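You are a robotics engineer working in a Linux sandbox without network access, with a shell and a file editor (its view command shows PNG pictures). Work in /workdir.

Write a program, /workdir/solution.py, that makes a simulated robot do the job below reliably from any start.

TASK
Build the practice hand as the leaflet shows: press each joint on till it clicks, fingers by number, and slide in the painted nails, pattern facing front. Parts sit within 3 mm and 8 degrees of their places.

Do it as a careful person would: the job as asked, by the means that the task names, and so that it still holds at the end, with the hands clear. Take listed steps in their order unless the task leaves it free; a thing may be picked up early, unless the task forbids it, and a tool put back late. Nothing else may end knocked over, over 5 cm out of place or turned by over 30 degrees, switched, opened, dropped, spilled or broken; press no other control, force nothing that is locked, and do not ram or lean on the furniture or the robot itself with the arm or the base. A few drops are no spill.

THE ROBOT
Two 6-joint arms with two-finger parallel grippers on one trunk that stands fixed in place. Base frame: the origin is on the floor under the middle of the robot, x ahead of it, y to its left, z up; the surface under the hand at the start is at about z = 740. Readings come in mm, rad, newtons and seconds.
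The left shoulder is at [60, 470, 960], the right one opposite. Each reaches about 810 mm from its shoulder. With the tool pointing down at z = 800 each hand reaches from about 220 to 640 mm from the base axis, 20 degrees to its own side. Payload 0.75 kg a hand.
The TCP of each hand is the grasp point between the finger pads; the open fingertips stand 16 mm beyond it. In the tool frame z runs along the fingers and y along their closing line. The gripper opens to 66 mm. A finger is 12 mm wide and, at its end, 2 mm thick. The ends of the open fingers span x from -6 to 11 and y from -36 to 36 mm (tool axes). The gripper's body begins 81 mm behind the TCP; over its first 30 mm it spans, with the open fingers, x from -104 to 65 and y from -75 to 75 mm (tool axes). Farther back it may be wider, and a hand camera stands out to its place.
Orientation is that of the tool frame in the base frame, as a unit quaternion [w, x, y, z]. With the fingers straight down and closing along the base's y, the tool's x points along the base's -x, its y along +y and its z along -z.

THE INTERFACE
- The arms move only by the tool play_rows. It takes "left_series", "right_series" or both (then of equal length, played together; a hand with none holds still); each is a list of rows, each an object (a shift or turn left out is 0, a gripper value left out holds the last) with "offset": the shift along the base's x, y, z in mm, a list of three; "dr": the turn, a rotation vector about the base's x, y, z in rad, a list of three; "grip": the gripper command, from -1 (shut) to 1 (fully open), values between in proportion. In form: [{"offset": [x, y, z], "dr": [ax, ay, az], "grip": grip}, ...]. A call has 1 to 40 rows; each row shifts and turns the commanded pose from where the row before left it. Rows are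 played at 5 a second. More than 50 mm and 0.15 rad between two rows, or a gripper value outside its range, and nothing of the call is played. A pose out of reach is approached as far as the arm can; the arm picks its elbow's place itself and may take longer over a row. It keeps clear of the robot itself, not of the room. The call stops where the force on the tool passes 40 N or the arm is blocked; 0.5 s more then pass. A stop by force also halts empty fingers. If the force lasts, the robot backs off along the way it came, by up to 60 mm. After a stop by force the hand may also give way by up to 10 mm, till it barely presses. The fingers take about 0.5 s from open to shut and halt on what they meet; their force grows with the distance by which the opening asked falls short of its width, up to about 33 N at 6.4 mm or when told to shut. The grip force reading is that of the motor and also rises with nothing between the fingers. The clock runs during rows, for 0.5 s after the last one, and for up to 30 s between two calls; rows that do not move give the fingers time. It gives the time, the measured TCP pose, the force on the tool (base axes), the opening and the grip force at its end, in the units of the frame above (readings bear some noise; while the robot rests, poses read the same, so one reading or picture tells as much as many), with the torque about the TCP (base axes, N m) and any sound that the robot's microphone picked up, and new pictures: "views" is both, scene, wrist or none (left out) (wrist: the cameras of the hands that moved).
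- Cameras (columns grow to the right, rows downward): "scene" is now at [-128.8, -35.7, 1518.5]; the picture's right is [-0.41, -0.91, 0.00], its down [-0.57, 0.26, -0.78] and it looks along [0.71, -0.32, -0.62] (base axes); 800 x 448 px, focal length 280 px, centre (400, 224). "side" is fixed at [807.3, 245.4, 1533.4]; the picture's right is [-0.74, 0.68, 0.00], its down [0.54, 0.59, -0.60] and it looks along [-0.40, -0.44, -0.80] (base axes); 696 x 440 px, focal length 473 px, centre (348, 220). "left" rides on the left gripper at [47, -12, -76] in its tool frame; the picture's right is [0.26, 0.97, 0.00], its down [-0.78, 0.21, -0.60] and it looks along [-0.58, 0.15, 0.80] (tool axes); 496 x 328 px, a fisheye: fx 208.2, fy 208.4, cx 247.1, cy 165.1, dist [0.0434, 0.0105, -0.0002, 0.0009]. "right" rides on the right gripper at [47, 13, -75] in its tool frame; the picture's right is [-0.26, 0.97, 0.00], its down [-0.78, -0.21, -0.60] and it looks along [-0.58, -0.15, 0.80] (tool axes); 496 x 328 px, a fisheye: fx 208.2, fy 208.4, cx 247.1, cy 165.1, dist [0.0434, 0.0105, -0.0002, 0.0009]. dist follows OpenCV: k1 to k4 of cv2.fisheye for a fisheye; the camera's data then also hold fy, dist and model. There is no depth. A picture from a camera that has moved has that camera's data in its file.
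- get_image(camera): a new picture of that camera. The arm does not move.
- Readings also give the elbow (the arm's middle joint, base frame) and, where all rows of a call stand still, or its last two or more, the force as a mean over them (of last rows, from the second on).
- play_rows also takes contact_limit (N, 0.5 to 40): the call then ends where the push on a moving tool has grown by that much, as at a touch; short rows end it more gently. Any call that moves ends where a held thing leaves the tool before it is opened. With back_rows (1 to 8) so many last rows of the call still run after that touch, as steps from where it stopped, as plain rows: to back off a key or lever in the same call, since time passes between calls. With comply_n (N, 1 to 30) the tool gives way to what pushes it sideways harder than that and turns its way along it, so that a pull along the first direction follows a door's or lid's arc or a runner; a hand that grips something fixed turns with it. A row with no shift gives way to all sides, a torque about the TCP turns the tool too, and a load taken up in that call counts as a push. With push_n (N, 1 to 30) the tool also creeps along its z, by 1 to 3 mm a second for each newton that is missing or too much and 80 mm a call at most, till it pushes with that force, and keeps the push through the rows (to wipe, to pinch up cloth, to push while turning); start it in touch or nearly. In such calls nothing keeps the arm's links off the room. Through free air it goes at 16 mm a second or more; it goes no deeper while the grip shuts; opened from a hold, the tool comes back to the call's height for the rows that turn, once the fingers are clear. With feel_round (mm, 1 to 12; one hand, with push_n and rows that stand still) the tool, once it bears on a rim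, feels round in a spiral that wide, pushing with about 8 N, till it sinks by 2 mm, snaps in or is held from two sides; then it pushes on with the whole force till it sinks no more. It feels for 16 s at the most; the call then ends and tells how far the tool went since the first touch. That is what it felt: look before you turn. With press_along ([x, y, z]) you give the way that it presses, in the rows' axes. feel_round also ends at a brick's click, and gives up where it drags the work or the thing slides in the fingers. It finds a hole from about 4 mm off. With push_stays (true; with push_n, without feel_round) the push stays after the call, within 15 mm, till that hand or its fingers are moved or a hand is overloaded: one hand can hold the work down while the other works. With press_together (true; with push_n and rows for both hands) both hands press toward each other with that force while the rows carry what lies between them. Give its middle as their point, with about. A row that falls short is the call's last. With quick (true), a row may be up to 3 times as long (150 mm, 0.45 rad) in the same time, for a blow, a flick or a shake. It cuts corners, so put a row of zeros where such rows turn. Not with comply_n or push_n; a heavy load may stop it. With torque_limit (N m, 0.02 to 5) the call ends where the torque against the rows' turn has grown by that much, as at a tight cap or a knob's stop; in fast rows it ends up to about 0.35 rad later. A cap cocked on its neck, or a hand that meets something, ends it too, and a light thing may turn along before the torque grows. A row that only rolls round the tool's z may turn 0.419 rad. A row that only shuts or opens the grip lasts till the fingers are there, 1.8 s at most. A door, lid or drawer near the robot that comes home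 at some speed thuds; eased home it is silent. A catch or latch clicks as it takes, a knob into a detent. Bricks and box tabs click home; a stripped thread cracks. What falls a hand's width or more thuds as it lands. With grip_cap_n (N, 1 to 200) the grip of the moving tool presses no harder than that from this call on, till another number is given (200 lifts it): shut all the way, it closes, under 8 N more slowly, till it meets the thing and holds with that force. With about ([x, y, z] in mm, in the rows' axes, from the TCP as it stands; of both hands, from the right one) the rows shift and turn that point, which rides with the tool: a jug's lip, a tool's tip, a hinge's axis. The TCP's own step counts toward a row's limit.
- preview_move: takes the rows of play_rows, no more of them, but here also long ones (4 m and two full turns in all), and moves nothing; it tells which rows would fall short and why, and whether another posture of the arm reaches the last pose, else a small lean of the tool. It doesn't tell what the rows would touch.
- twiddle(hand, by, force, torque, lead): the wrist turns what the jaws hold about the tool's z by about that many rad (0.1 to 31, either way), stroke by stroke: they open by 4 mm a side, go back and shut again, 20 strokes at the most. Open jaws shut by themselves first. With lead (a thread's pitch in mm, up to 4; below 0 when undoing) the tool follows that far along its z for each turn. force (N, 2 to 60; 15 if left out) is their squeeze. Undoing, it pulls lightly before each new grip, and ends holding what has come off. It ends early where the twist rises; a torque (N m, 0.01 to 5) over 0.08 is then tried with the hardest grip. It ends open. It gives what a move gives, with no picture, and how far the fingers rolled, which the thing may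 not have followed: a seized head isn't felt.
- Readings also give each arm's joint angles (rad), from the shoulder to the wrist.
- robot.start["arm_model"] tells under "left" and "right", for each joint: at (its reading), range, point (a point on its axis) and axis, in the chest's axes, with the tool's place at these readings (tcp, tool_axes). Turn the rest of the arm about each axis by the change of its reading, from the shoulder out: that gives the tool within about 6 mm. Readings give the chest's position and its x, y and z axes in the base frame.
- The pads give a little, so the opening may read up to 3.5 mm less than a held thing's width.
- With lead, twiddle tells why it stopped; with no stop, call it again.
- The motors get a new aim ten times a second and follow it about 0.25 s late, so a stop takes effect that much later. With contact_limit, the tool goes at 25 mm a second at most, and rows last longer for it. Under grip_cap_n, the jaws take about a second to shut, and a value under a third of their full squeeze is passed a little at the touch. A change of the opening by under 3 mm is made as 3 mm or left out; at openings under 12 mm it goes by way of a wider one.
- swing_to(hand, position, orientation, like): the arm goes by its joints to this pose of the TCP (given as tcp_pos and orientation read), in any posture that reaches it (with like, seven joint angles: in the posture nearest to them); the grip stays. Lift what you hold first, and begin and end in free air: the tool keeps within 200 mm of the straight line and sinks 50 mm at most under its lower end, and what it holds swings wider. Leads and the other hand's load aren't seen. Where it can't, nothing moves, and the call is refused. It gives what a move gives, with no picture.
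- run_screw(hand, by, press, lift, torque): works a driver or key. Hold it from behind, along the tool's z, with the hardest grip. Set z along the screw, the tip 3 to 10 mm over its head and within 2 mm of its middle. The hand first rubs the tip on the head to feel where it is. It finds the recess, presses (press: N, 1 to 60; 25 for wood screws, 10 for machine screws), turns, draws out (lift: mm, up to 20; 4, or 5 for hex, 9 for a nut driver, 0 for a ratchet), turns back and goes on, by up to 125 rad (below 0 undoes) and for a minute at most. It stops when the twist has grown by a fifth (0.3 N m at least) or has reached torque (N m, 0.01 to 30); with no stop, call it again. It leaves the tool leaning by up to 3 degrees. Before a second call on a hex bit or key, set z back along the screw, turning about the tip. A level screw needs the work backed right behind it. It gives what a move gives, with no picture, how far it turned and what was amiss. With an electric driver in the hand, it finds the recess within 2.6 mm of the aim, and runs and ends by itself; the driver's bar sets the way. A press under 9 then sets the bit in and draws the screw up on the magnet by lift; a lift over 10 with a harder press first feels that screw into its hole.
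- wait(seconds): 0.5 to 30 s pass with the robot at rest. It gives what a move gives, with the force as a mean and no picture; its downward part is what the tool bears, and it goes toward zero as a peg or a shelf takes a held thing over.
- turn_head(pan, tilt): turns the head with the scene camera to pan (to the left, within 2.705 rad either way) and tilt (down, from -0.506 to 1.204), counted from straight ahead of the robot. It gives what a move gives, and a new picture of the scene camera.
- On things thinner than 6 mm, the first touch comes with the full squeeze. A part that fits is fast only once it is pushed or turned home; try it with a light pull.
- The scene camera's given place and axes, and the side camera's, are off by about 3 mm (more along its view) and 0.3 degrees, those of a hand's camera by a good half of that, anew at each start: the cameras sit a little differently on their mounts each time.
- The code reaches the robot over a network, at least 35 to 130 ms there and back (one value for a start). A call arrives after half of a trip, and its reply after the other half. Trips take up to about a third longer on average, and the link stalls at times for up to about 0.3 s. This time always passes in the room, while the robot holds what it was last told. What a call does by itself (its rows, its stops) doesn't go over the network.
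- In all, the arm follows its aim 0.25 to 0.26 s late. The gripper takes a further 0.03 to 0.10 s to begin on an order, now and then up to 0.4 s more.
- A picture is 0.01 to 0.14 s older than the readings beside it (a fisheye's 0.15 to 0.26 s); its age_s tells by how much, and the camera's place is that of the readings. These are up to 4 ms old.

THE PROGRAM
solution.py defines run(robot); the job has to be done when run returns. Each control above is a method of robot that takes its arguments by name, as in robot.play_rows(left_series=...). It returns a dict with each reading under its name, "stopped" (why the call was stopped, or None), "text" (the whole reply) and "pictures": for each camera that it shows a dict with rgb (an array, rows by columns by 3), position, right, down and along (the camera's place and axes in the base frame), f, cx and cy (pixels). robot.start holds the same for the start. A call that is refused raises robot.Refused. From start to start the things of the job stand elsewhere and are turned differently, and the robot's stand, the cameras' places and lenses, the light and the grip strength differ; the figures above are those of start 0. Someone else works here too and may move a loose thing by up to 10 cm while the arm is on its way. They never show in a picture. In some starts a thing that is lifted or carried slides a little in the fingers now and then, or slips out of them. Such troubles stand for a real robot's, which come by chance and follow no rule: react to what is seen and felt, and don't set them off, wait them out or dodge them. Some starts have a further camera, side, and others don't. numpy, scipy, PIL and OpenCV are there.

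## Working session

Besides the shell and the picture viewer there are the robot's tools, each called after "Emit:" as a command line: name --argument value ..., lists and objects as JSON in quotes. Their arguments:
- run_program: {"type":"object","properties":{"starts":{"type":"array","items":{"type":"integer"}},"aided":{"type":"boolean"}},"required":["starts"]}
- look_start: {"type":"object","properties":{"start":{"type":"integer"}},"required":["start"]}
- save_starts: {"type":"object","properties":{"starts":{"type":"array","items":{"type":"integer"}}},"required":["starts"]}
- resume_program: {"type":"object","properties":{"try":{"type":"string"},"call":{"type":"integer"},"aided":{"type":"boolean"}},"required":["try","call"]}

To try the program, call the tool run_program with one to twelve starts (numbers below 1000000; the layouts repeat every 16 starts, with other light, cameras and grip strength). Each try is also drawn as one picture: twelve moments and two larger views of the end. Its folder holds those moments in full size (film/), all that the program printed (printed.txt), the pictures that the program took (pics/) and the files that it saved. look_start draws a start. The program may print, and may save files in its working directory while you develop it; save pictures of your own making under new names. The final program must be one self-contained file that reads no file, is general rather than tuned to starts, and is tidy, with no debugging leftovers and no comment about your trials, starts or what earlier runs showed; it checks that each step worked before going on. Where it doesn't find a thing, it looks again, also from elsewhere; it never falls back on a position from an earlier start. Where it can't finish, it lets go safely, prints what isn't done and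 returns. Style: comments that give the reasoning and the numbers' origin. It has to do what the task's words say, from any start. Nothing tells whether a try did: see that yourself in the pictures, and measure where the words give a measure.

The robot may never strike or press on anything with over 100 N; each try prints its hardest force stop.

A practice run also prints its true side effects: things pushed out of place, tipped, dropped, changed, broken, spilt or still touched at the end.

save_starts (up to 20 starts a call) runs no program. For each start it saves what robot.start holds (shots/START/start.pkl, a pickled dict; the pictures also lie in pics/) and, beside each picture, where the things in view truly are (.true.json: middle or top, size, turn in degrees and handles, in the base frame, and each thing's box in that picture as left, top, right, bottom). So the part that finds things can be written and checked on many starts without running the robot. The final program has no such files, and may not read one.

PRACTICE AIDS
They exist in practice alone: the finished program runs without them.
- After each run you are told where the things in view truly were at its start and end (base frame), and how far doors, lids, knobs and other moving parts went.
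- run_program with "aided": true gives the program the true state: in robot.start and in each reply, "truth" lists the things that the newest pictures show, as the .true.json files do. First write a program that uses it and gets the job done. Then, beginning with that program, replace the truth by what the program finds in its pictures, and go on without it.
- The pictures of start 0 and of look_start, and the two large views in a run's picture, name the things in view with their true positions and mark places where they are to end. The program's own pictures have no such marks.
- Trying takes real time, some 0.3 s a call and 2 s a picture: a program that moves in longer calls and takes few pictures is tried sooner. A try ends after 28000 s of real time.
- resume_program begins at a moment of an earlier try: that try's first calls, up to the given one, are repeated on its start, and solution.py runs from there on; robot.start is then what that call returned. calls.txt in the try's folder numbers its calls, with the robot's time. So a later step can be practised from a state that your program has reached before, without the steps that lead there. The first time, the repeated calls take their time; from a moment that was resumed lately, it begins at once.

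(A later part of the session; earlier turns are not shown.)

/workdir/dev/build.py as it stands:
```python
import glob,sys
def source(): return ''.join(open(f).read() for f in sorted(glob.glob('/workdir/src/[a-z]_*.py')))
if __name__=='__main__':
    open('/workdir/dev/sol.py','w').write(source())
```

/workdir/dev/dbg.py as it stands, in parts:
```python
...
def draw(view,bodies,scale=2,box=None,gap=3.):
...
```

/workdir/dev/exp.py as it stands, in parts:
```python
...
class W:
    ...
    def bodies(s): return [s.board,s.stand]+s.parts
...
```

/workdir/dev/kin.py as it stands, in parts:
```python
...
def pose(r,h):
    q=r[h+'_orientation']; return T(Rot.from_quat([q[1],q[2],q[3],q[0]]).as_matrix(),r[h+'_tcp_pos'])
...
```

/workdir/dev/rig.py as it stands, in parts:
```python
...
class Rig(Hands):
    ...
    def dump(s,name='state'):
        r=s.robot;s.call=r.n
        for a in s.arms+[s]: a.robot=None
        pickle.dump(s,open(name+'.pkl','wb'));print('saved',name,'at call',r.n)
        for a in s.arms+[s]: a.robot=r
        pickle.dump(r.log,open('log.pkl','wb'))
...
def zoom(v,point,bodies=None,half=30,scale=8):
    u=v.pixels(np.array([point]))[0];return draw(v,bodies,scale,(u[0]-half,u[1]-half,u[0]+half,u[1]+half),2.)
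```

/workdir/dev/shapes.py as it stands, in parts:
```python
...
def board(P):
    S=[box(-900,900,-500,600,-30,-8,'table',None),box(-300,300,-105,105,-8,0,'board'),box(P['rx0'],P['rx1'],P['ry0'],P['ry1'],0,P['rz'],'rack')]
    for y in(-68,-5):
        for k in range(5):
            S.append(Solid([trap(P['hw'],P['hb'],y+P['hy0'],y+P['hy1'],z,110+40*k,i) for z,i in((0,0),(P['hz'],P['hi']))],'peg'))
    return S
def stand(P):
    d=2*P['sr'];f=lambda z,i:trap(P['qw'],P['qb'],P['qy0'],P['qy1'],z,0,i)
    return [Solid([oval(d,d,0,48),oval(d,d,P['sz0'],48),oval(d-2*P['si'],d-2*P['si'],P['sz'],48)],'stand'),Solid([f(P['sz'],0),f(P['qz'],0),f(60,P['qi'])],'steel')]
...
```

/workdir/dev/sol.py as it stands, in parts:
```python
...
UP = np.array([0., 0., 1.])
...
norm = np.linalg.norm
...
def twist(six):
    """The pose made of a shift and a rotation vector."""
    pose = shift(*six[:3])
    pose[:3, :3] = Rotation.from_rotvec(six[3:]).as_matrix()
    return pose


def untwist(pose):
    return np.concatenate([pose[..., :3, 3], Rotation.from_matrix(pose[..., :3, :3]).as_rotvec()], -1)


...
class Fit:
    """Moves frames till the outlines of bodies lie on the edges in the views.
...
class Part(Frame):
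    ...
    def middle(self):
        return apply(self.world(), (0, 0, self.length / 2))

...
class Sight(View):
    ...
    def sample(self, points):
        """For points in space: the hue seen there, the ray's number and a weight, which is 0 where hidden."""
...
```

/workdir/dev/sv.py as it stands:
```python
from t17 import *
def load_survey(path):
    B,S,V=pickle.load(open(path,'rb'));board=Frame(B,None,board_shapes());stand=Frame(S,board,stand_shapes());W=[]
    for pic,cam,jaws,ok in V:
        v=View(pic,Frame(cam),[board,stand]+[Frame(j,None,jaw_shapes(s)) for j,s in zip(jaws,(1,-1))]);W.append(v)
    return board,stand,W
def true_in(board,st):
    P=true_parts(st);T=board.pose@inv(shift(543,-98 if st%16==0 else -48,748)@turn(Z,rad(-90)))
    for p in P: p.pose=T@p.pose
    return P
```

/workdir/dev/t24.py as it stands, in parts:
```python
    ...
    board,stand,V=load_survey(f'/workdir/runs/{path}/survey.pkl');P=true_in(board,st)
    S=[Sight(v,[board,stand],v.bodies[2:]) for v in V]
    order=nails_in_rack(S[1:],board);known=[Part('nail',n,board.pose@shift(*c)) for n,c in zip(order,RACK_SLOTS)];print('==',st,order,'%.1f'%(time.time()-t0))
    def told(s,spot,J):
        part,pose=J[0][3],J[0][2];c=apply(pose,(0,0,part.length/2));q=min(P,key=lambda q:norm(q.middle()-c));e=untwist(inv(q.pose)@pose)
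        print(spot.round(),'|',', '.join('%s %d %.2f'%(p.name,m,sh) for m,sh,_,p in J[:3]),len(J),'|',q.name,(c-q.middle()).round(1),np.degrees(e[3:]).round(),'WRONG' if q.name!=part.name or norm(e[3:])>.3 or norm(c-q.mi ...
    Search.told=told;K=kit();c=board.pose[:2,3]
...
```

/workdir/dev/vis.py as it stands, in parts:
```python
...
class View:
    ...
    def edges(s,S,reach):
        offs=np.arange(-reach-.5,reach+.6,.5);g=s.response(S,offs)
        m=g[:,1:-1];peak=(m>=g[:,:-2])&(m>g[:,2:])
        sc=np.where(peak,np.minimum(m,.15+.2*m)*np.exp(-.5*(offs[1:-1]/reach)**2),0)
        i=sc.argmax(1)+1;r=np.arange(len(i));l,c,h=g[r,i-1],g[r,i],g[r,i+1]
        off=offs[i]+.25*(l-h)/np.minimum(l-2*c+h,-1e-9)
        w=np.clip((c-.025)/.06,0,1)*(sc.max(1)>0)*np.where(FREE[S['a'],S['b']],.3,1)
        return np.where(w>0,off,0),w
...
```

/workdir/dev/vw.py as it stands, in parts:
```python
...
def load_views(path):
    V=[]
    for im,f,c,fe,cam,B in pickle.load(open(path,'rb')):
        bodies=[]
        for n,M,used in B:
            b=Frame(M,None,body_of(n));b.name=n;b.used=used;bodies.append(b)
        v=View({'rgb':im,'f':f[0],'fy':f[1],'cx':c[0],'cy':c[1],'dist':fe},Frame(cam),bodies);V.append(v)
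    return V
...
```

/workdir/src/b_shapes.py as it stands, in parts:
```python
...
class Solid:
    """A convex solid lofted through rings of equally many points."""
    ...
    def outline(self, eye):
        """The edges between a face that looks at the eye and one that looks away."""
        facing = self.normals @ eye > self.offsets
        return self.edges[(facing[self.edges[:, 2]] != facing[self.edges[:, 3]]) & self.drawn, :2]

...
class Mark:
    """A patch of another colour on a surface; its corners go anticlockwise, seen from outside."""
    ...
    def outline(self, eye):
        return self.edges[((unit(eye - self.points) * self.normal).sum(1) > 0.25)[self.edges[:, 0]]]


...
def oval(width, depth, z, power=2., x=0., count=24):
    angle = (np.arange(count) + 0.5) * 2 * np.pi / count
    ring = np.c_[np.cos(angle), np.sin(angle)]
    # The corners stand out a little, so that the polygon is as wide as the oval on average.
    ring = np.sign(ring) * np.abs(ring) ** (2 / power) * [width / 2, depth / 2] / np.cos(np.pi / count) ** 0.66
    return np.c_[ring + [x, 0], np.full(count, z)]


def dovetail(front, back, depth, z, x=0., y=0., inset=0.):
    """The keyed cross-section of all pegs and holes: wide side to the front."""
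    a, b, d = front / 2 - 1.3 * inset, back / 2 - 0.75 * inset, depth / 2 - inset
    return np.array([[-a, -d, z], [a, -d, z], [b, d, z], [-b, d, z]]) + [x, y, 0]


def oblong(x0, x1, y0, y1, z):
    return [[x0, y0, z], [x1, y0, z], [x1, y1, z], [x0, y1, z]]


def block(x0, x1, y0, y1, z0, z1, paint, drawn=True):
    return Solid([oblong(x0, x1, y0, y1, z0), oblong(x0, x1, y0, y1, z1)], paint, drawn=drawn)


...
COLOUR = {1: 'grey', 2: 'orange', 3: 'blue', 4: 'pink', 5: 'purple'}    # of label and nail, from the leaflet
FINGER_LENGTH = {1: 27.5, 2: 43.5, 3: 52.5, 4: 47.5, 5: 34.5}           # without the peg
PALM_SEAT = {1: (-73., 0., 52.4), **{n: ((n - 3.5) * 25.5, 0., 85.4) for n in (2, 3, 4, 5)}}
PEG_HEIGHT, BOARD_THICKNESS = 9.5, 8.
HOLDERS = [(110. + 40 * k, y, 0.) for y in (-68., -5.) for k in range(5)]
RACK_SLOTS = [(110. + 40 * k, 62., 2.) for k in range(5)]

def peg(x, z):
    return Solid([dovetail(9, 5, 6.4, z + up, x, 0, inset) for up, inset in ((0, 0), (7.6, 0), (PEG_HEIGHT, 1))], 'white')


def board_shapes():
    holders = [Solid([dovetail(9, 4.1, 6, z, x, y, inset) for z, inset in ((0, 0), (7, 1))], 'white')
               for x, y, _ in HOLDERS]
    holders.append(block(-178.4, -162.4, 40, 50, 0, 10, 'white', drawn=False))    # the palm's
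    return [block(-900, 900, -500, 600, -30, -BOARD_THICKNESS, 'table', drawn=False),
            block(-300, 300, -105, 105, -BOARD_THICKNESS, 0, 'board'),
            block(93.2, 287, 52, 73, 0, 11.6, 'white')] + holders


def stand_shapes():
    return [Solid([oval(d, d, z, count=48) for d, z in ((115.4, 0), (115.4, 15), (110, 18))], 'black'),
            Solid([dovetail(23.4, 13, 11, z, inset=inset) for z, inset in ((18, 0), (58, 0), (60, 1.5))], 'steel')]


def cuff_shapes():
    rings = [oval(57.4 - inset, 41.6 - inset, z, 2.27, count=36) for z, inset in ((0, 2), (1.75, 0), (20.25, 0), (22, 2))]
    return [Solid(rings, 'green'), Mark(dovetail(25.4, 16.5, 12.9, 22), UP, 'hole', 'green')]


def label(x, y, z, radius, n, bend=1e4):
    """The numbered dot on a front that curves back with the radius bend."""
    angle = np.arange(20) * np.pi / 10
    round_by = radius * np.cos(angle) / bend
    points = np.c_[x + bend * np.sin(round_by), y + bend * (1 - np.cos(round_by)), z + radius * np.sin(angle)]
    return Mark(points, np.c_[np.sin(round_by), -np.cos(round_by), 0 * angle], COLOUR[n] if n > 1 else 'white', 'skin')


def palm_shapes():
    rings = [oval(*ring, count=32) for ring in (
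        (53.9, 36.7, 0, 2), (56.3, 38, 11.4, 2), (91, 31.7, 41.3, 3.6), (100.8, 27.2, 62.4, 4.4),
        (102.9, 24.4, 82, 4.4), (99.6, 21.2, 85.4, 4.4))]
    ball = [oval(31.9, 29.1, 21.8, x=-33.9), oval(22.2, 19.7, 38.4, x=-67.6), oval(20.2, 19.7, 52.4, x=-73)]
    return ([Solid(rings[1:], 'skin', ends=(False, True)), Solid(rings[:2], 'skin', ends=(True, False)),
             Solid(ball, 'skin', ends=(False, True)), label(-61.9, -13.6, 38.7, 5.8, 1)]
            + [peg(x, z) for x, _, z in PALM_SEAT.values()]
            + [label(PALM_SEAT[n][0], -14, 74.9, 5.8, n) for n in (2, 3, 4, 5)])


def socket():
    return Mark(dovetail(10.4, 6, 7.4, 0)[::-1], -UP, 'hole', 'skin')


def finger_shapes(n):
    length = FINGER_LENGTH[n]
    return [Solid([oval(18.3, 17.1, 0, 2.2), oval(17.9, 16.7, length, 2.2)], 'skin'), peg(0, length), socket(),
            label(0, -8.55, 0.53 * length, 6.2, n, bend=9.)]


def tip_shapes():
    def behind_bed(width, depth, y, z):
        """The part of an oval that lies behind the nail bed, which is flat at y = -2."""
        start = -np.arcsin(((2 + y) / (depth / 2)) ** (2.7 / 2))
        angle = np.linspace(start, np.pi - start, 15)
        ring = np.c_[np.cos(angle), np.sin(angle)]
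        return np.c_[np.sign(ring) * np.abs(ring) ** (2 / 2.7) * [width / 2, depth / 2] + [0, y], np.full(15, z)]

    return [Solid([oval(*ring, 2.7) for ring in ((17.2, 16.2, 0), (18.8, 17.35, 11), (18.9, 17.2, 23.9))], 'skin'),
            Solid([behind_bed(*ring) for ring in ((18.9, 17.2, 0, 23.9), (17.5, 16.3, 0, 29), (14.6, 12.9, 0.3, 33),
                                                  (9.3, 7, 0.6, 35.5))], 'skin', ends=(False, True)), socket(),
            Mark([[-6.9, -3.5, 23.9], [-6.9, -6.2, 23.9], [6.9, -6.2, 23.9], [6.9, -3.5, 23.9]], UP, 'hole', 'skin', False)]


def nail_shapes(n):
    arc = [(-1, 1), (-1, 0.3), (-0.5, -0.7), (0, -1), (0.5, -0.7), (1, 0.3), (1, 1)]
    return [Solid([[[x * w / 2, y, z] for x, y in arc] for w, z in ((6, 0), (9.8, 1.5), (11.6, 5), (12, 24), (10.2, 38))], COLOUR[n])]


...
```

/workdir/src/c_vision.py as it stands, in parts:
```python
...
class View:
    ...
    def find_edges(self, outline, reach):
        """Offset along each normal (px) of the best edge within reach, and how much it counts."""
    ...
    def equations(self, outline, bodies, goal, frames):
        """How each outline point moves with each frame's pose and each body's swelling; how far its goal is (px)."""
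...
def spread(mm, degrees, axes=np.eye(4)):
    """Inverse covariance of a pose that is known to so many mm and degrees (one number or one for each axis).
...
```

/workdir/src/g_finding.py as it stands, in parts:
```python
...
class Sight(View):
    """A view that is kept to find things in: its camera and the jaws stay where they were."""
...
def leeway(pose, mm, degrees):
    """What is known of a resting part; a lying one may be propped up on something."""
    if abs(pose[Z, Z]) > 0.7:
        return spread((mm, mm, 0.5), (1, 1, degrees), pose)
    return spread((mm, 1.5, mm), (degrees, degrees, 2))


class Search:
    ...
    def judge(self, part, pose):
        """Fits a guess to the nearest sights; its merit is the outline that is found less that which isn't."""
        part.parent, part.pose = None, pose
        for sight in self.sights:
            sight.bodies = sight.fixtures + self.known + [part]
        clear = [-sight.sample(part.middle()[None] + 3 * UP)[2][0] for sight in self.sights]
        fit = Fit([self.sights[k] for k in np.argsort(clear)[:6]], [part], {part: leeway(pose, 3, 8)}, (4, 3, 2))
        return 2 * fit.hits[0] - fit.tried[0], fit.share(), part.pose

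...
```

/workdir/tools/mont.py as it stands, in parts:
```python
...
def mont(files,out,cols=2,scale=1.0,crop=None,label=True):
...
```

View /workdir/v/a.png

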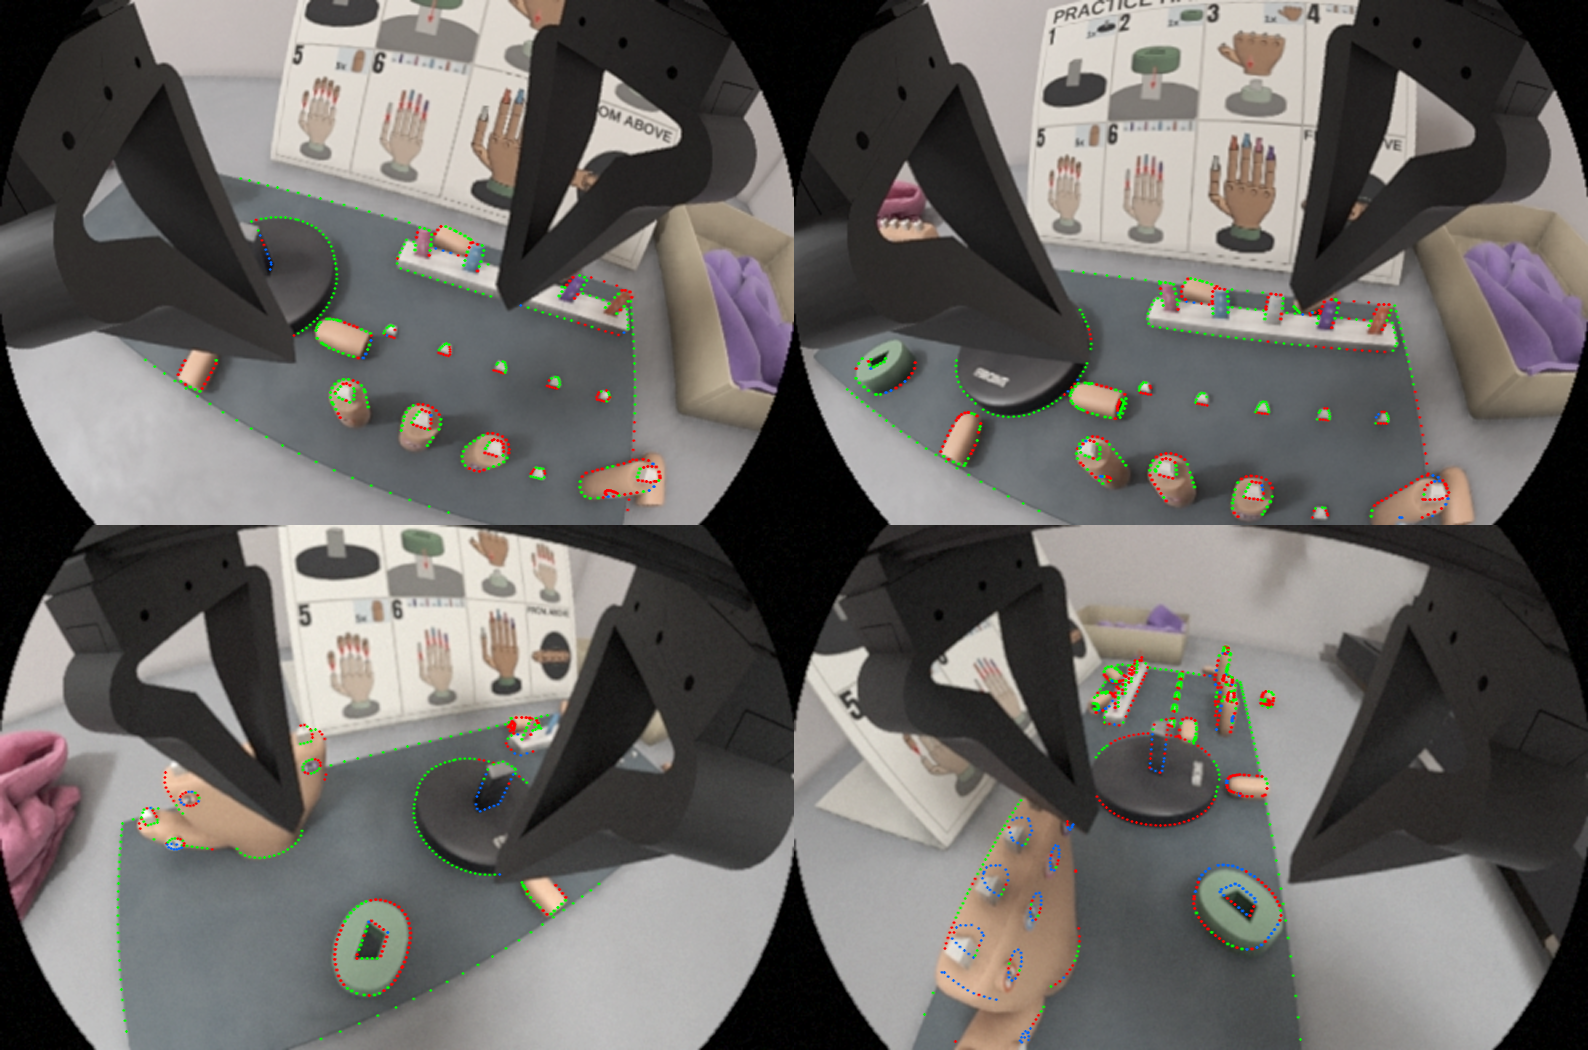

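```bash
cd /workdir; cat > dev/ba2.py <<'EOF'
from sv import *
from vw import load_views
P0=dict(bx0=-300,bx1=300,by0=-105,by1=105,bt=8,rx0=93.2,rx1=287,ry0=52,ry1=73,rz=11.6,hf=9,hb=4.1,hd=6,hz=7,hi=1,hdx=0,hdy=0,
 sd=115.4,sz=15,sd2=110,sz2=18,spf=23.4,spb=13,spd=11,spz=60,
 cw=57.4,cd=41.6,cp=2.27,cz=22,ci=2,chf=25.4,chb=16.5,chd=12.9,
 pf=9,pb=5,pd=6.4,pz=9.5,pi=1,pk=7.6,fw0=18.3,fd0=17.1,fw1=17.9,fd1=16.7,fp=2.2,L1=27.5,L2=43.5,L3=52.5,L4=47.5,L5=34.5,lr=6.2,lz=.53,kf=10.4,kb=6,kd=7.4,
 tw0=17.2,td0=16.2,tw1=18.8,td1=17.35,tw2=18.9,td2=17.2,tz=23.9,tw3=17.5,td3=16.3,tw4=14.6,td4=12.9,tw5=9.3,td5=7,tz5=35.5,mx=6.9,my=-6.2,
 nw0=6,nw1=9.8,nw2=11.6,nw3=12,nw4=10.2,nz=38,nf=1,nb=1,
 aw0=53.9,ad0=36.7,aw1=56.3,ad1=38,aw2=91,ad2=31.7,az2=41.3,aw3=100.8,ad3=27.2,aw4=102.9,ad4=24.4,aw5=99.6,ad5=21.2,az5=85.4,pitch=25.5,thx=-73,thz=52.4,b0w=31.9,b0d=29.1,b1x=-67.6,b1w=22.2,b1d=19.7,b2w=20.2,b2d=19.7,alz=74.9,aly=-14,alr=5.8,tlx=-61.9,tly=-13.6,tlz=38.7)
SIG={k:.02 if k=='lz' else .2 if k in('cp','fp') else 1.5 for k in P0}
def shapes(P):
    p=type('p',(),P);S={}
    def peg(x,z): return Solid([dovetail(p.pf,p.pb,p.pd,z+up,x,0,i) for up,i in((0,0),(p.pk,0),(p.pz,p.pi))],'white')
    sock=Mark(dovetail(p.kf,p.kb,p.kd,0)[::-1],-UP,'hole','skin')
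    S['board']=[block(-900,900,-500,600,-30,-p.bt,'table',drawn=False),block(p.bx0,p.bx1,p.by0,p.by1,-p.bt,0,'board'),block(p.rx0,p.rx1,p.ry0,p.ry1,0,p.rz,'white')]+[Solid([dovetail(p.hf,p.hb,p.hd,z,x+p.hdx,y+p.hdy,i) for z,i in((0,0),(p.hz,p.hi))],'white') for x,y,_ in HOLDERS]
    S['stand']=[Solid([oval(d,d,z,count=48) for d,z in((p.sd,0),(p.sd,p.sz),(p.sd2,p.sz2))],'black'),Solid([dovetail(p.spf,p.spb,p.spd,z,inset=i) for z,i in((18,0),(p.spz-2,0),(p.spz,1.5))],'steel')]
    S['cuff']=[Solid([oval(p.cw-i,p.cd-i,z,p.cp,count=36) for z,i in((0,p.ci),(1.75,0),(p.cz-1.75,0),(p.cz,p.ci))],'green'),Mark(dovetail(p.chf,p.chb,p.chd,p.cz),UP,'hole','green')]
    seat={1:(p.thx,0,p.thz),**{n:((n-3.5)*p.pitch,0,p.az5) for n in(2,3,4,5)}}
    R=[oval(*r,count=32) for r in((p.aw0,p.ad0,0,2),(p.aw1,p.ad1,11.4,2),(p.aw2,p.ad2,p.az2,3.6),(p.aw3,p.ad3,62.4,4.4),(p.aw4,p.ad4,p.az5-3.4,4.4),(p.aw5,p.ad5,p.az5,4.4))]
    ball=[oval(p.b0w,p.b0d,21.8,x=-33.9),oval(p.b1w,p.b1d,38.4,x=p.b1x),oval(p.b2w,p.b2d,p.thz,x=p.thx)]
    S['palm']=[Solid(R[1:],'skin',ends=(False,True)),Solid(R[:2],'skin',ends=(True,False)),Solid(ball,'skin',ends=(False,True)),label(p.tlx,p.tly,p.tlz,p.alr,1)]+[peg(x,z) for x,_,z in seat.values()]+[label(seat[n][0],p.aly,p.alz,p.alr,n) for n in(2,3,4,5)]
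    def bed(w,d,y,z):
        st=-np.arcsin(((2+y)/(d/2))**1.35);a=np.linspace(st,np.pi-st,15);r=np.c_[np.cos(a),np.sin(a)];return np.c_[np.sign(r)*np.abs(r)**(2/2.7)*[w/2,d/2]+[0,y],np.full(15,z)]
    S['tip']=[Solid([oval(*r,2.7) for r in((p.tw0,p.td0,0),(p.tw1,p.td1,11),(p.tw2,p.td2,p.tz))],'skin'),Solid([bed(*r) for r in((p.tw2,p.td2,0,p.tz),(p.tw3,p.td3,0,29),(p.tw4,p.td4,.3,33),(p.tw5,p.td5,.6,p.tz5))],'skin',ends=(False,True)),sock,
        Mark([[-p.mx,-3.5,p.tz],[-p.mx,p.my,p.tz],[p.mx,p.my,p.tz],[p.mx,-3.5,p.tz]],UP,'hole','skin',False)]
    arc=[(-1,p.nb),(-1,p.nb-.7),(-.5,.3-p.nf),(0,-p.nf),(.5,.3-p.nf),(1,p.nb-.7),(1,p.nb)]
    for n in COLOUR:
        L=P['L%d'%n];S['finger %d'%n]=[Solid([oval(p.fw0,p.fd0,0,p.fp),oval(p.fw1,p.fd1,L,p.fp)],'skin'),peg(0,L),sock,label(0,-(p.fd0+p.fd1)/4-.1,p.lz*L,p.lr,n,bend=9.)]
        S['nail %d'%n]=[Solid([[[x*w/2,y,z] for x,y in arc] for w,z in((p.nw0,0),(p.nw1,1.5),(p.nw2,5),(p.nw3,24),(p.nw4,p.nz))],COLOUR[n])]
    return S
sets=[]
for path in sorted(glob.glob('/workdir/runs/*/survey.pkl'))[:int(sys.argv[1])]:
    st=int(path.split('start')[1].split('/')[0]);board,stand,V=load_survey(path);P=true_in(board,st);stand.pose=np.eye(4);board.name='board';stand.name='stand'
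    if len(P)<15: continue
    for v in V[1:]: v.bodies+=P
    free={v.frame:spread(5,2) for v in V[1:]};free.update({p:spread(.3,.5) if abs(p.pose[2,2])>.9 else spread(.4,2) for p in P})
    sets.append((V[1:],[board,stand]+P,free))
for path in [f for r in sys.argv[2:] for f in sorted(glob.glob(f'/workdir/runs/{r}*/vw*.pkl'))]:
    V=load_views(path)
    if len(V)<2: continue
    for v in V[1:]: v.bodies=[b for b in V[0].bodies if not b.name.startswith('jaw')]+[b for b in v.bodies if b.name.startswith('jaw')]
    B=[b for b in V[0].bodies if b.used];free={v.frame:spread(1.5,.5) for v in V};free.update({b:spread((1,1,.1),(.1,.1,2)) if b.name=='stand' else spread(1,3) for b in B if b.name!='board'})
    sets.append((V,B,free))
prior=[{f:f.pose.copy() for f in free} for _,_,free in sets];print(len(sets),'sets')
P=dict(P0);K=list(P);sig=np.array([SIG[k] for k in K]);SW=[np.zeros(len(V)) for V,_,_ in sets]
for it,reach in enumerate((4,4,3,2,2,2)):
    S=shapes(P);D={n:np.stack([np.vstack([s.points for s in T[n]]) for T in [S]+TT],0) for TT in [[shapes({**P,k:P[k]+.01*SIG[k]}) for k in K]] for n in S}
    E={n:np.vstack([s.edges[:,:2]+o for s,o in zip(S[n],np.cumsum([0]+[len(s.points) for s in S[n]]))]) for n in S}
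    N=np.eye(len(K));g=-(np.array([P[k]-P0[k] for k in K]))/sig;back=[];tot=np.zeros(2)
    for (V,B,free),p0,sw in zip(sets,prior,SW):
        for v in V:
            for b in v.bodies:
                if getattr(b,'name','') in S: b.shapes=S[b.name];b.solids=[s for s in b.shapes if isinstance(s,Solid)]
        F=list(free);n=6*len(F)+len(V);A=np.zeros((n+len(K),)*2);A[:n,:n]=block_diag(*free.values(),np.eye(len(V))/.15**2)
        r=np.zeros(n+len(K));r[:n]=-A[:n,:n]@np.r_[np.concatenate([untwist(inv(p0[f])@f.pose) for f in F]),sw]
        for j,v in enumerate(V):
            o=v.outline(B)
            if not o: continue
            off,w=v.find_edges(o,reach);J,miss=v.equations(o,B,o['pixel']+o['normal']*off[:,None],F+B);JS=np.zeros((len(miss),len(K)))
            for i,b in enumerate(B):
                m=np.nonzero(o['body']==i)[0]
                if not len(m): continue
                pts=D[b.name];a,c=pts[0][E[b.name][:,0]],pts[0][E[b.name][:,1]];d=o['local'][m][:,None]-a
                t=np.clip((d*(c-a)).sum(2)/(((c-a)**2).sum(1)+1e-9),0,1);e=norm(d-t[...,None]*(c-a),axis=2).argmin(1);t=t[np.arange(len(m)),e][:,None]
                dp=(pts[1:]-pts[0])/.01;mv=dp[:,E[b.name][e,0]]*(1-t)+dp[:,E[b.name][e,1]]*t
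                JS[m]=np.einsum('kni,ni->nk',mv,J[m,6*(len(F)+i):6*(len(F)+i)+3])
            JW=np.zeros((len(miss),len(V)));sgn=np.array([1. if b.name not in('board','stand') else -1 for b in B])[o['body']]
            sgn=np.where((o['local'][:,2]>.1)&(np.array([b.name=='board' for b in B])[o['body']]),1,sgn);JW[:,j]=o['outward']*sgn;miss=miss-JW@sw
            J=np.c_[J[:,:6*len(F)],JW,JS];db=max(.45,.25*reach)*o['doubt'];tr=w/(2*db)**2/(1+(miss/db)**2)
            A+=(J.T*tr)@J;r+=J.T@(tr*miss);tot+=((w>0)&(abs(miss)<.8*o['doubt'])&~o['vague']).sum(),(~o['vague']).sum()
        Ai=np.linalg.inv(A[:n,:n]);N+=A[n:,n:]-A[n:,:n]@Ai@A[:n,n:];g+=r[n:]-A[n:,:n]@Ai@r[:n];back.append((Ai@r[:n],Ai@A[:n,n:]))
    d=np.linalg.solve(N,g)*(it>0)
    for k,x in zip(K,d*sig): P[k]+=x
    for (V,B,free),(a,b),sw in zip(sets,back,SW):
        x=a-b@d
        for f,six in zip(free,x[:6*len(free)].reshape(-1,6)): f.pose=f.pose@twist(six)
        sw+=x[6*len(free):]
    print(it,tot,tot[0]/tot[1])
sd=np.sqrt(np.diag(np.linalg.inv(N)))*sig
print(' '.join('%s=%.2f(%+.1f%s)'%(k,P[k],P[k]-P0[k],'?' if s>.4 else '') for k,s in zip(K,sd)));print(np.concatenate(SW).mean(),np.concatenate(SW).std())
json.dump(P,open('/workdir/dev/P2.json','w'))
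V,B,_=sets[0];mont([draw(V[k],B,1.6) for k in (0,5,9,12)],'/workdir/v/a.png',2)
EOF
time python dev/ba2.py 3 028 029 03
```

```text
37 sets
0 [24013. 33906.] 0.7082227334395093
1 [27141. 33872.] 0.8012812942843647
2 [28533. 33822.] 0.843622494234522
3 [28768. 33733.] 0.8528147511339045
4 [28763. 33641.] 0.8549983650902173
5 [28769. 33562.] 0.8571896788034086
bx0=-298.97(+1.0) bx1=299.10(-0.9) by0=-104.82(+0.2) by1=104.25(-0.7) bt=8.07(+0.1) rx0=93.27(+0.1) rx1=286.92(-0.1) ry0=52.95(+1.0) ry1=72.96(-0.0) rz=11.52(-0.1) hf=4.78(-4.2) hb=1.86(-2.2) hd=2.65(-3.3) hz=5.53(-1.5) hi=-1.42(-2.4) hdx=-0.09(-0.1) hdy=-0.08(-0.1) sd=114.57(-0.8) sz=15.02(+0.0) sd2=109.58(-0.4?) sz2=16.52(-1.5?) spf=22.59(-0.8?) spb=10.52(-2.5?) spd=9.39(-1.6?) spz=60.86(+0.9) cw=57.02(-0.4) cd=41.23(-0.4) cp=2.25(-0.0) cz=21.52(-0.5) ci=1.53(-0.5) chf=25.02(-0.4?) chb=16.27(-0.2?) chd=12.48(-0.4) pf=8.94(-0.1) pb=5.12(+0.1) pd=6.38(-0.0) pz=8.76(-0.7) pi=0.78(-0.2) pk=7.24(-0.4) fw0=18.75(+0.5) fd0=18.22(+1.1) fw1=17.89(-0.0) fd1=16.76(+0.1) fp=2.14(-0.1) L1=27.86(+0.4) L2=43.38(-0.1) L3=51.34(-1.2) L4=47.43(-0.1) L5=33.75(-0.7) lr=5.99(-0.2) lz=0.54(+0.0) kf=12.22(+1.8?) kb=7.75(+1.7?) kd=7.77(+0.4) tw0=17.21(+0.0) td0=16.96(+0.8) tw1=17.61(-1.2) td1=17.75(+0.4) tw2=18.33(-0.6) td2=17.56(+0.4) tz=23.26(-0.6) tw3=16.88(-0.6) td3=16.41(+0.1) tw4=13.36(-1.2) td4=12.26(-0.6) tw5=7.91(-1.4?) td5=6.51(-0.5?) tz5=35.32(-0.2) mx=7.09(+0.2) my=-6.23(-0.0) nw0=5.96(-0.0?) nw1=9.89(+0.1?) nw2=12.09(+0.5) nw3=12.05(+0.1) nw4=9.51(-0.7) nz=37.21(-0.8) nf=1.02(+0.0) nb=1.27(+0.3) aw0=54.18(+0.3) ad0=37.08(+0.4) aw1=56.06(-0.2?) ad1=36.57(-1.4?) aw2=90.93(-0.1?) ad2=31.48(-0.2?) az2=41.16(-0.1?) aw3=100.72(-0.1) ad3=26.70(-0.5?) aw4=102.62(-0.3) ad4=25.26(+0.9) aw5=99.80(+0.2) ad5=21.41(+0.2) az5=85.02(-0.4) pitch=25.45(-0.0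) thx=-73.15(-0.2) thz=51.92(-0.5) b0w=32.84(+0.9?) b0d=29.31(+0.2?) b1x=-67.04(+0.6?) b1w=21.28(-0.9?) b1d=21.37(+1.7?) b2w=21.08(+0.9?) b2d=19.87(+0.2) alz=74.55(-0.4) aly=-13.75(+0.2) alr=5.87(+0.1) tlx=-62.29(-0.4) tly=-13.40(+0.2?) tlz=37.96(-0.7)
0.007407054606107245 0.042243988183099386
real	0m18.234s
user	0m29.523s
sys	0m0.278s
```

```bash
cd /workdir; python - <<'EOF'
p='dev/ba2.py';s=open(p).read()
s=s.replace("for z,i in((0,0),(p.hz,p.hi))],'white')","for z,i in((2.5,0),(p.hz,0))],'white',ends=(False,True))").replace("hf=9,hb=4.1,hd=6,hz=7","hf=8.5,hb=4.1,hd=5.5,hz=6.5").replace("else 1.5 for k","else .7 for k").replace("bx0=-300,bx1=300","bx0=-299,bx1=299").replace("(4,4,3,2,2,2)","(4,4,3,3,2,2,2,2)")
open(p,'w').write(s)
EOF
python dev/ba2.py 3 028 029 03 | tail -3
```

```text
7 [28484. 33050.] 0.8618456883509834
bx0=-299.01(-0.0) bx1=299.24(+0.2) by0=-104.85(+0.2) by1=104.29(-0.7) bt=7.86(-0.1) rx0=93.26(+0.1) rx1=286.99(-0.0) ry0=53.16(+1.2) ry1=72.98(-0.0) rz=11.65(+0.0) hf=7.77(-0.7) hb=3.89(-0.2) hd=5.06(-0.4) hz=6.07(-0.4) hi=1.00(+0.0?) hdx=-0.08(-0.1) hdy=-0.07(-0.1) sd=114.49(-0.9) sz=15.14(+0.1) sd2=109.60(-0.4?) sz2=16.70(-1.3) spf=23.22(-0.2?) spb=11.88(-1.1?) spd=10.39(-0.6?) spz=60.31(+0.3) cw=57.10(-0.3) cd=41.33(-0.3) cp=2.24(-0.0) cz=21.67(-0.3) ci=1.81(-0.2) chf=25.17(-0.2?) chb=16.29(-0.2?) chd=12.52(-0.4) pf=8.93(-0.1) pb=5.15(+0.2) pd=6.44(+0.0) pz=8.89(-0.6) pi=0.92(-0.1) pk=7.14(-0.5) fw0=18.70(+0.4) fd0=18.14(+1.0) fw1=17.88(-0.0) fd1=16.76(+0.1) fp=2.16(-0.0) L1=27.89(+0.4) L2=43.56(+0.1) L3=51.75(-0.8) L4=47.58(+0.1) L5=34.11(-0.4) lr=5.98(-0.2) lz=0.54(+0.0) kf=11.34(+0.9?) kb=6.95(+1.0?) kd=7.60(+0.2) tw0=17.18(-0.0) td0=16.93(+0.7) tw1=17.82(-1.0) td1=17.69(+0.3) tw2=18.38(-0.5) td2=17.54(+0.3) tz=23.33(-0.6) tw3=16.99(-0.5) td3=16.43(+0.1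) tw4=13.66(-0.9) td4=12.41(-0.5) tw5=8.60(-0.7?) td5=6.90(-0.1?) tz5=35.29(-0.2) mx=7.11(+0.2) my=-6.23(-0.0) nw0=5.92(-0.1?) nw1=9.84(+0.0?) nw2=12.02(+0.4) nw3=12.09(+0.1) nw4=9.66(-0.5) nz=37.50(-0.5) nf=1.09(+0.1) nb=1.21(+0.2) aw0=54.02(+0.1) ad0=36.94(+0.2) aw1=56.17(-0.1?) ad1=37.30(-0.7?) aw2=90.95(-0.0?) ad2=31.57(-0.1) az2=41.27(-0.0?) aw3=100.62(-0.2) ad3=27.02(-0.2?) aw4=102.64(-0.3) ad4=25.20(+0.8) aw5=99.70(+0.1) ad5=21.36(+0.2) az5=85.11(-0.3) pitch=25.45(-0.0) thx=-73.20(-0.2) thz=52.01(-0.4) b0w=32.12(+0.2?) b0d=29.39(+0.3?) b1x=-67.04(+0.6) b1w=21.63(-0.6?) b1d=20.53(+0.8?) b2w=20.67(+0.5?) b2d=19.83(+0.1) alz=74.64(-0.3) aly=-13.77(+0.2) alr=5.87(+0.1) tlx=-62.17(-0.3) tly=-13.56(+0.0) tlz=38.19(-0.5)
0.0010053194220609612 0.04103476115004581
```

View /workdir/v/a.png

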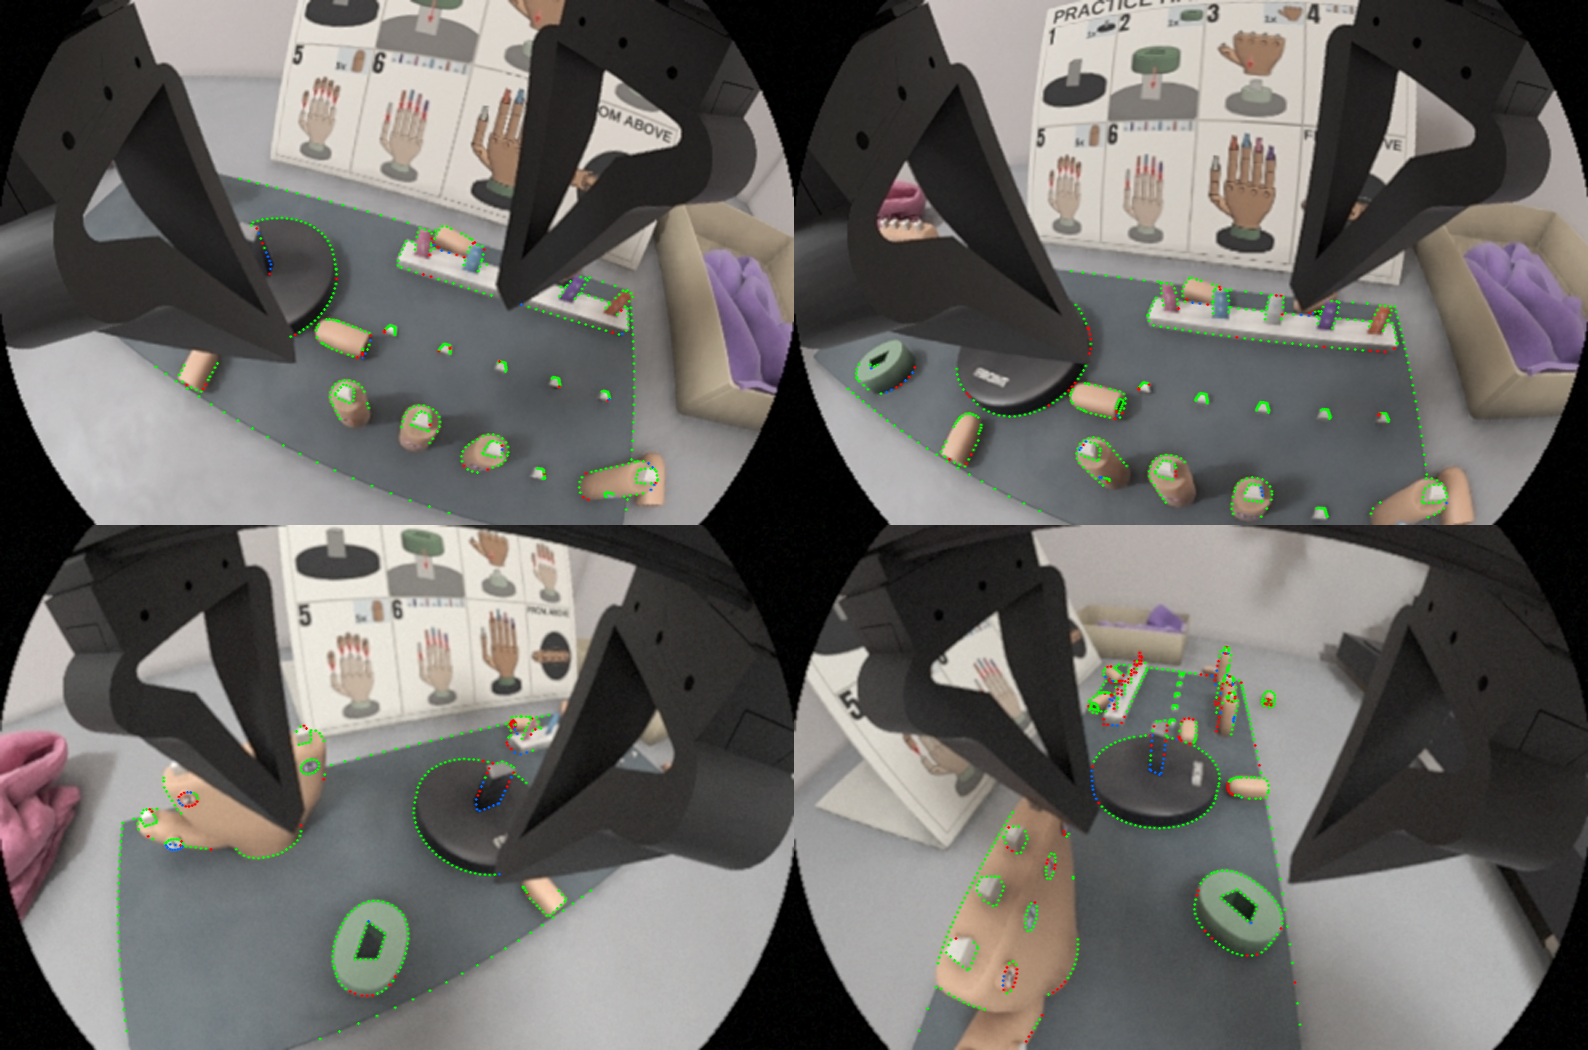

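```bash
cd /workdir; python - <<'EOF'
p='src/b_shapes.py';s=open(p).read()
def rep(a,b):
    global s
    assert a in s,a
    s=s.replace(a,b)
rep("{1: 27.5, 2: 43.5, 3: 52.5, 4: 47.5, 5: 34.5}","{1: 27.8, 2: 43.7, 3: 52.5, 4: 47.7, 5: 34.6}")
rep("(-73., 0., 52.4), **{n: ((n - 3.5) * 25.5, 0., 85.4)","(-73.2, 0., 52.1), **{n: ((n - 3.5) * 25.5, 0., 85.1)")
rep("PEG_HEIGHT, BOARD_THICKNESS = 9.5, 8.","PEG_HEIGHT, BOARD_THICKNESS = 9., 8.")
rep("((0, 0), (7.6, 0), (PEG_HEIGHT, 1))","((0, 0), (7.2, 0), (PEG_HEIGHT, 0.9))")
rep("dovetail(9, 5, 6.4, z + up","dovetail(9, 5.1, 6.4, z + up")
rep("""[Solid([dovetail(9, 4.1, 6, z, x, y, inset) for z, inset in ((0, 0), (7, 1))], 'white')
               for x, y, _ in HOLDERS]""","""[Solid([dovetail(7.8, 3.9, 5.1, z, x, y) for z in (2.5, 6.1)], 'white', ends=(False, True))
               for x, y, _ in HOLDERS]""")
rep("block(-300, 300, -105, 105, -BOARD","block(-299.1, 299.1, -104.8, 104.3, -BOARD")
rep("block(93.2, 287, 52, 73,","block(93.2, 287, 53.1, 73,")
rep("RACK_SLOTS = [(110. + 40 * k, 62., 2.)","RACK_SLOTS = [(110. + 40 * k, 62., 2.)")
rep("((115.4, 0), (115.4, 15), (110, 18))","((114.5, 0), (114.5, 15.1), (109.6, 17))")
rep("dovetail(23.4, 13, 11, z, inset=inset) for z, inset in ((18, 0), (58, 0), (60, 1.5))","dovetail(23.2, 12, 10.5, z, inset=inset) for z, inset in ((17, 0), (58, 0), (60, 1.5))")
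rep("oval(57.4 - inset, 41.6 - inset, z, 2.27, count=36) for z, inset in ((0, 2), (1.75, 0), (20.25, 0), (22, 2))","oval(57.1 - inset, 41.3 - inset, z, 2.24, count=36) for z, inset in ((0, 1.8), (1.8, 0), (20, 0), (21.7, 1.8))")
rep("dovetail(25.4, 16.5, 12.9, 22)","dovetail(25.2, 16.3, 12.5, 21.7)")
rep("""(53.9, 36.7, 0, 2), (56.3, 38, 11.4, 2), (91, 31.7, 41.3, 3.6), (100.8, 27.2, 62.4, 4.4),
        (102.9, 24.4, 82, 4.4), (99.6, 21.2, 85.4, 4.4))""","""(54, 36.9, 0, 2), (56.2, 37.3, 11.4, 2), (91, 31.6, 41.3, 3.6), (100.6, 27, 62.4, 4.4),
        (102.6, 25.2, 81.7, 4.4), (99.7, 21.4, 85.1, 4.4))""")
rep("[oval(31.9, 29.1, 21.8, x=-33.9), oval(22.2, 19.7, 38.4, x=-67.6), oval(20.2, 19.7, 52.4, x=-73)]","[oval(32.1, 29.4, 21.8, x=-33.9), oval(21.6, 20.5, 38.4, x=-67), oval(20.7, 19.8, 52.1, x=-73.2)]")
rep("label(-61.9, -13.6, 38.7, 5.8, 1)","label(-62.2, -13.6, 38.2, 5.9, 1)")
rep("-14, 74.9, 5.8, n)","-13.8, 74.6, 5.9, n)")
rep("dovetail(10.4, 6, 7.4, 0)","dovetail(11.3, 7, 7.6, 0)")
rep("[oval(18.3, 17.1, 0, 2.2), oval(17.9, 16.7, length, 2.2)]","[oval(18.7, 18, 0, 2.15), oval(17.9, 16.8, length, 2.15)]")
rep("label(0, -8.55, 0.53 * length, 6.2, n","label(0, -8.8, 0.54 * length, 6, n")
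rep("((17.2, 16.2, 0), (18.8, 17.35, 11), (18.9, 17.2, 23.9))","((17.2, 16.9, 0), (17.8, 17.5, 11), (18.4, 17.5, 23.4))")
rep("((18.9, 17.2, 0, 23.9), (17.5, 16.3, 0, 29), (14.6, 12.9, 0.3, 33),","((18.4, 17.5, 0, 23.4), (17, 16.4, 0, 29), (13.7, 12.4, 0.3, 33),")
rep("(9.3, 7, 0.6, 35.5))]","(8.6, 6.9, 0.6, 35.3))]")
rep("Mark([[-6.9, -3.5, 23.9], [-6.9, -6.2, 23.9], [6.9, -6.2, 23.9], [6.9, -3.5, 23.9]], UP,","Mark(np.roll(oblong(-7.1, 7.1, -6.2, -3.5, 23.4), 1, 0), UP,")
rep("arc = [(-1, 1), (-1, 0.3), (-0.5, -0.7), (0, -1), (0.5, -0.7), (1, 0.3), (1, 1)]","arc = [(-1, 1.2), (-1, 0.5), (-0.5, -0.8), (0, -1.1), (0.5, -0.8), (1, 0.5), (1, 1.2)]")
rep("((6, 0), (9.8, 1.5), (11.6, 5), (12, 24), (10.2, 38))","((6, 0), (9.8, 1.5), (12, 5), (12, 24), (9.7, 37.6))")
open(p,'w').write(s)
p='src/g_finding.py';s=open(p).read()
rep("""        fit = Fit([self.sights[k] for k in np.argsort(clear)[:6]], [part], {part: leeway(pose, 3, 8)}, (4, 3, 2))
""","""        sights = [self.sights[k] for k in np.argsort(clear)[:7]]
        # Each camera may be a millimetre off, which mustn't count against a guess.
        cameras = {sight.frame: sight.frame.pose for sight in sights}
        fit = Fit(sights, [part], {part: leeway(pose, 3, 8), **dict.fromkeys(cameras, spread(0.7, 0.01))}, (5, 3, 2))
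        for camera, was in cameras.items():
            camera.pose = was
""")
open(p,'w').write(s)
p='dev/t24.py';s=open(p).read()
rep("    S=[Sight(","""    stand.pose=np.eye(4)
    for v in V[1:]: Fit([v],[board,stand],{v.frame:spread(3,1)},(4,3,2))
    S=[Sight(""")
rep("""print(spot.round(),'|',', '.join('%s %d %.2f'%(p.name,m,sh) for m,sh,_,p in J[:3]),len(J)""","""print(', '.join('%s %d %.2f'%(p.name,m,sh) for m,sh,_,p in J[:3]),len(J)""")
open(p,'w').write(s)
EOF
python dev/build.py;python dev/t24.py 036_start2 036_start6 036_start7 | grep -v '^[0-9.]*s$'
```

```text
== 2 (4, 3, 1, 5, 2) 0.9
cuff 429 0.93, cuff 319 0.82, cuff -162 0.26 6 | cuff [-0.1  0.4 -0. ] [ 0. -0.  0.] 
palm 744 0.86, palm 188 0.66 2 | palm [ 0.   0.2 -0.2] [-0.  0. -0.] 
tip 195 0.98, tip 137 0.76, tip 89 0.66 12 | tip [-0.8  0.  -0.3] [-1. -0.  0.] 
tip 160 0.88, tip 159 0.88, finger 1 55 0.63 12 | tip [0.3 0.3 1.4] [ -2.   5. 180.] WRONG
tip 210 0.94, tip 175 0.79, tip 96 0.71 12 | tip [-0.8 -0.7 -0.2] [ 0.  0. -0.] 
tip 250 0.91, tip 219 0.86, finger 5 176 0.84 16 | tip [ 0.1 -0.1  0.7] [3. 1. 1.] 
tip 197 0.97, tip 105 0.68, tip 95 0.67 12 | tip [-0.5 -0.5 -0.1] [-2. -0.  0.] 
finger 3 235 0.91, finger 4 140 0.76, finger 2 17 0.53 5 | finger 3 [-0.1 -0.1  0. ] [-0. -0.  2.] 
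finger 2 243 0.86, finger 4 161 0.78, finger 5 19 0.53 4 | finger 2 [ 0.  -0.4  0.4] [1. 0. 0.] 
finger 1 109 0.86, finger 1 25 0.56, finger 1 -37 0.37 4 | finger 1 [-0.  -0.6  0.4] [ 2. -0.  0.] 
finger 4 276 0.93, finger 5 -3 0.49 2 | finger 4 [-0.  -0.4  0.5] [ 1.  0. -1.] 
16 15.4s
== 6 (4, 3, 1, 5, 2) 0.7
cuff 460 0.94, cuff 332 0.82, cuff -134 0.30 6 | cuff [-0.1  0.7 -0.2] [-0.  0. -0.] 
palm 770 0.87, palm 141 0.61 2 | palm [ 0.2  0.5 -0.1] [ 0.  0. -0.] 
tip 198 0.91, tip 132 0.76, finger 1 78 0.64 12 | tip [-0.3  0.1 -0.9] [ 1.  0. -0.] 
tip 251 0.92, tip 238 0.90, finger 1 142 0.74 16 | tip [ 0.1  0.6 -0.3] [ 2. -0. -1.] 
tip 120 0.84, tip 68 0.63, tip 57 0.62 20 | tip [-0.4  0.6  0.1] [-1.  0.  0.] 
tip 119 0.90, finger 1 94 0.79, tip 78 0.74 12 | tip [ 0.6 -0.6  0.8] [ 2.  1. -0.] 
finger 3 197 0.86, finger 4 144 0.76, finger 2 30 0.56 6 | finger 3 [-0.2 -0.2 -0. ] [-0. -0.  1.] 
tip 123 0.92, tip 112 0.85, tip 56 0.71 21 | finger 3 [ 11.9 -46.1 -28.6] [   6. -121. -128.] WRONG
finger 1 70 0.74, finger 5 49 0.64, finger 1 24 0.57 8 | finger 1 [1.7 9.1 0.9] [  -0. -179.    0.] WRONG
finger 2 251 0.89, finger 4 149 0.76, finger 5 54 0.58 3 | finger 2 [-0.1 -0.3  0.3] [1. 0. 1.] 
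finger 4 260 0.94, finger 5 25 0.54 2 | finger 4 [-0.1 -0.3  0.3] [1. 0. 0.] 
16 17.7s
== 7 (4, 3, 1, 5, 2) 0.8
cuff 332 0.90, cuff 248 0.80, cuff -135 0.24 6 | cuff [-0.   0.7 -0.3] [-0. -0. -0.] 
palm 740 0.87, palm 205 0.68 2 | palm [ 0.3  0.6 -0.1] [-0.  0. -0.] 
tip 216 0.89, tip 190 0.86, finger 1 87 0.67 12 | tip [ 0.7 -0.7 -0.1] [ 2. -0. -0.] 
tip 196 0.97, tip 187 0.90, finger 5 83 0.67 12 | tip [-0.6 -0.3 -0. ] [-0. -1.  0.] 
tip 164 0.84, finger 5 110 0.76, tip 94 0.76 12 | tip [0.4 0.1 0.3] [ 2. -1. -0.] 
tip 159 0.92, tip 106 0.72, tip 69 0.64 12 | tip [-1.4  0.6  0.6] [-1. -2.  1.] 
finger 2 250 0.87, finger 4 194 0.84, finger 5 26 0.54 6 | finger 2 [-0.  -0.3  0.4] [0. 0. 0.] 
tip 216 0.89, tip 196 0.83, tip 87 0.68 12 | tip [-0.5  0.3 -0.8] [ 2. -2.  0.] 
finger 3 239 0.89, finger 4 121 0.71, finger 5 -40 0.42 4 | finger 3 [-0.1 -0.2 -0. ] [ 0. -0.  1.] 
finger 1 38 0.64, finger 1 -23 0.39, finger 1 -41 0.40 4 | finger 1 [ 4.6 -6.8  1.3] [ -3. 168. -14.] WRONG
finger 4 277 0.95, finger 5 -21 0.46 2 | finger 4 [-0.  -0.4  0.4] [ 1.  0. -1.] 
16 16.8s
```

```bash
cd /workdir; cat > dev/t26.py <<'EOF'
from sv import *
from rig import zoom
I=[]
for st,xy in ((6,(398,-291)),(7,(424,-317)),(2,(590,37))):
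    board,stand,V=load_survey(f'/workdir/runs/036_start{st}/survey.pkl');P=true_in(board,st);stand.pose=np.eye(4)
    for v in V[1:]: Fit([v],[board,stand],{v.frame:spread(3,1)},(4,3,2))
    S=[Sight(v,[board,stand],v.bodies[2:]) for v in V[1:]];p=min(P,key=lambda p:norm(p.middle()[:2]-xy))
    c=[-s.sample(p.middle()[None])[2][0] for s in S]
    for k in np.argsort(c)[:6]: I.append(zoom(S[k],p.middle(),None,26,5))
mont(I,'/workdir/v/a.png',6)
EOF
python dev/t26.py
```

```text
(no output)
```

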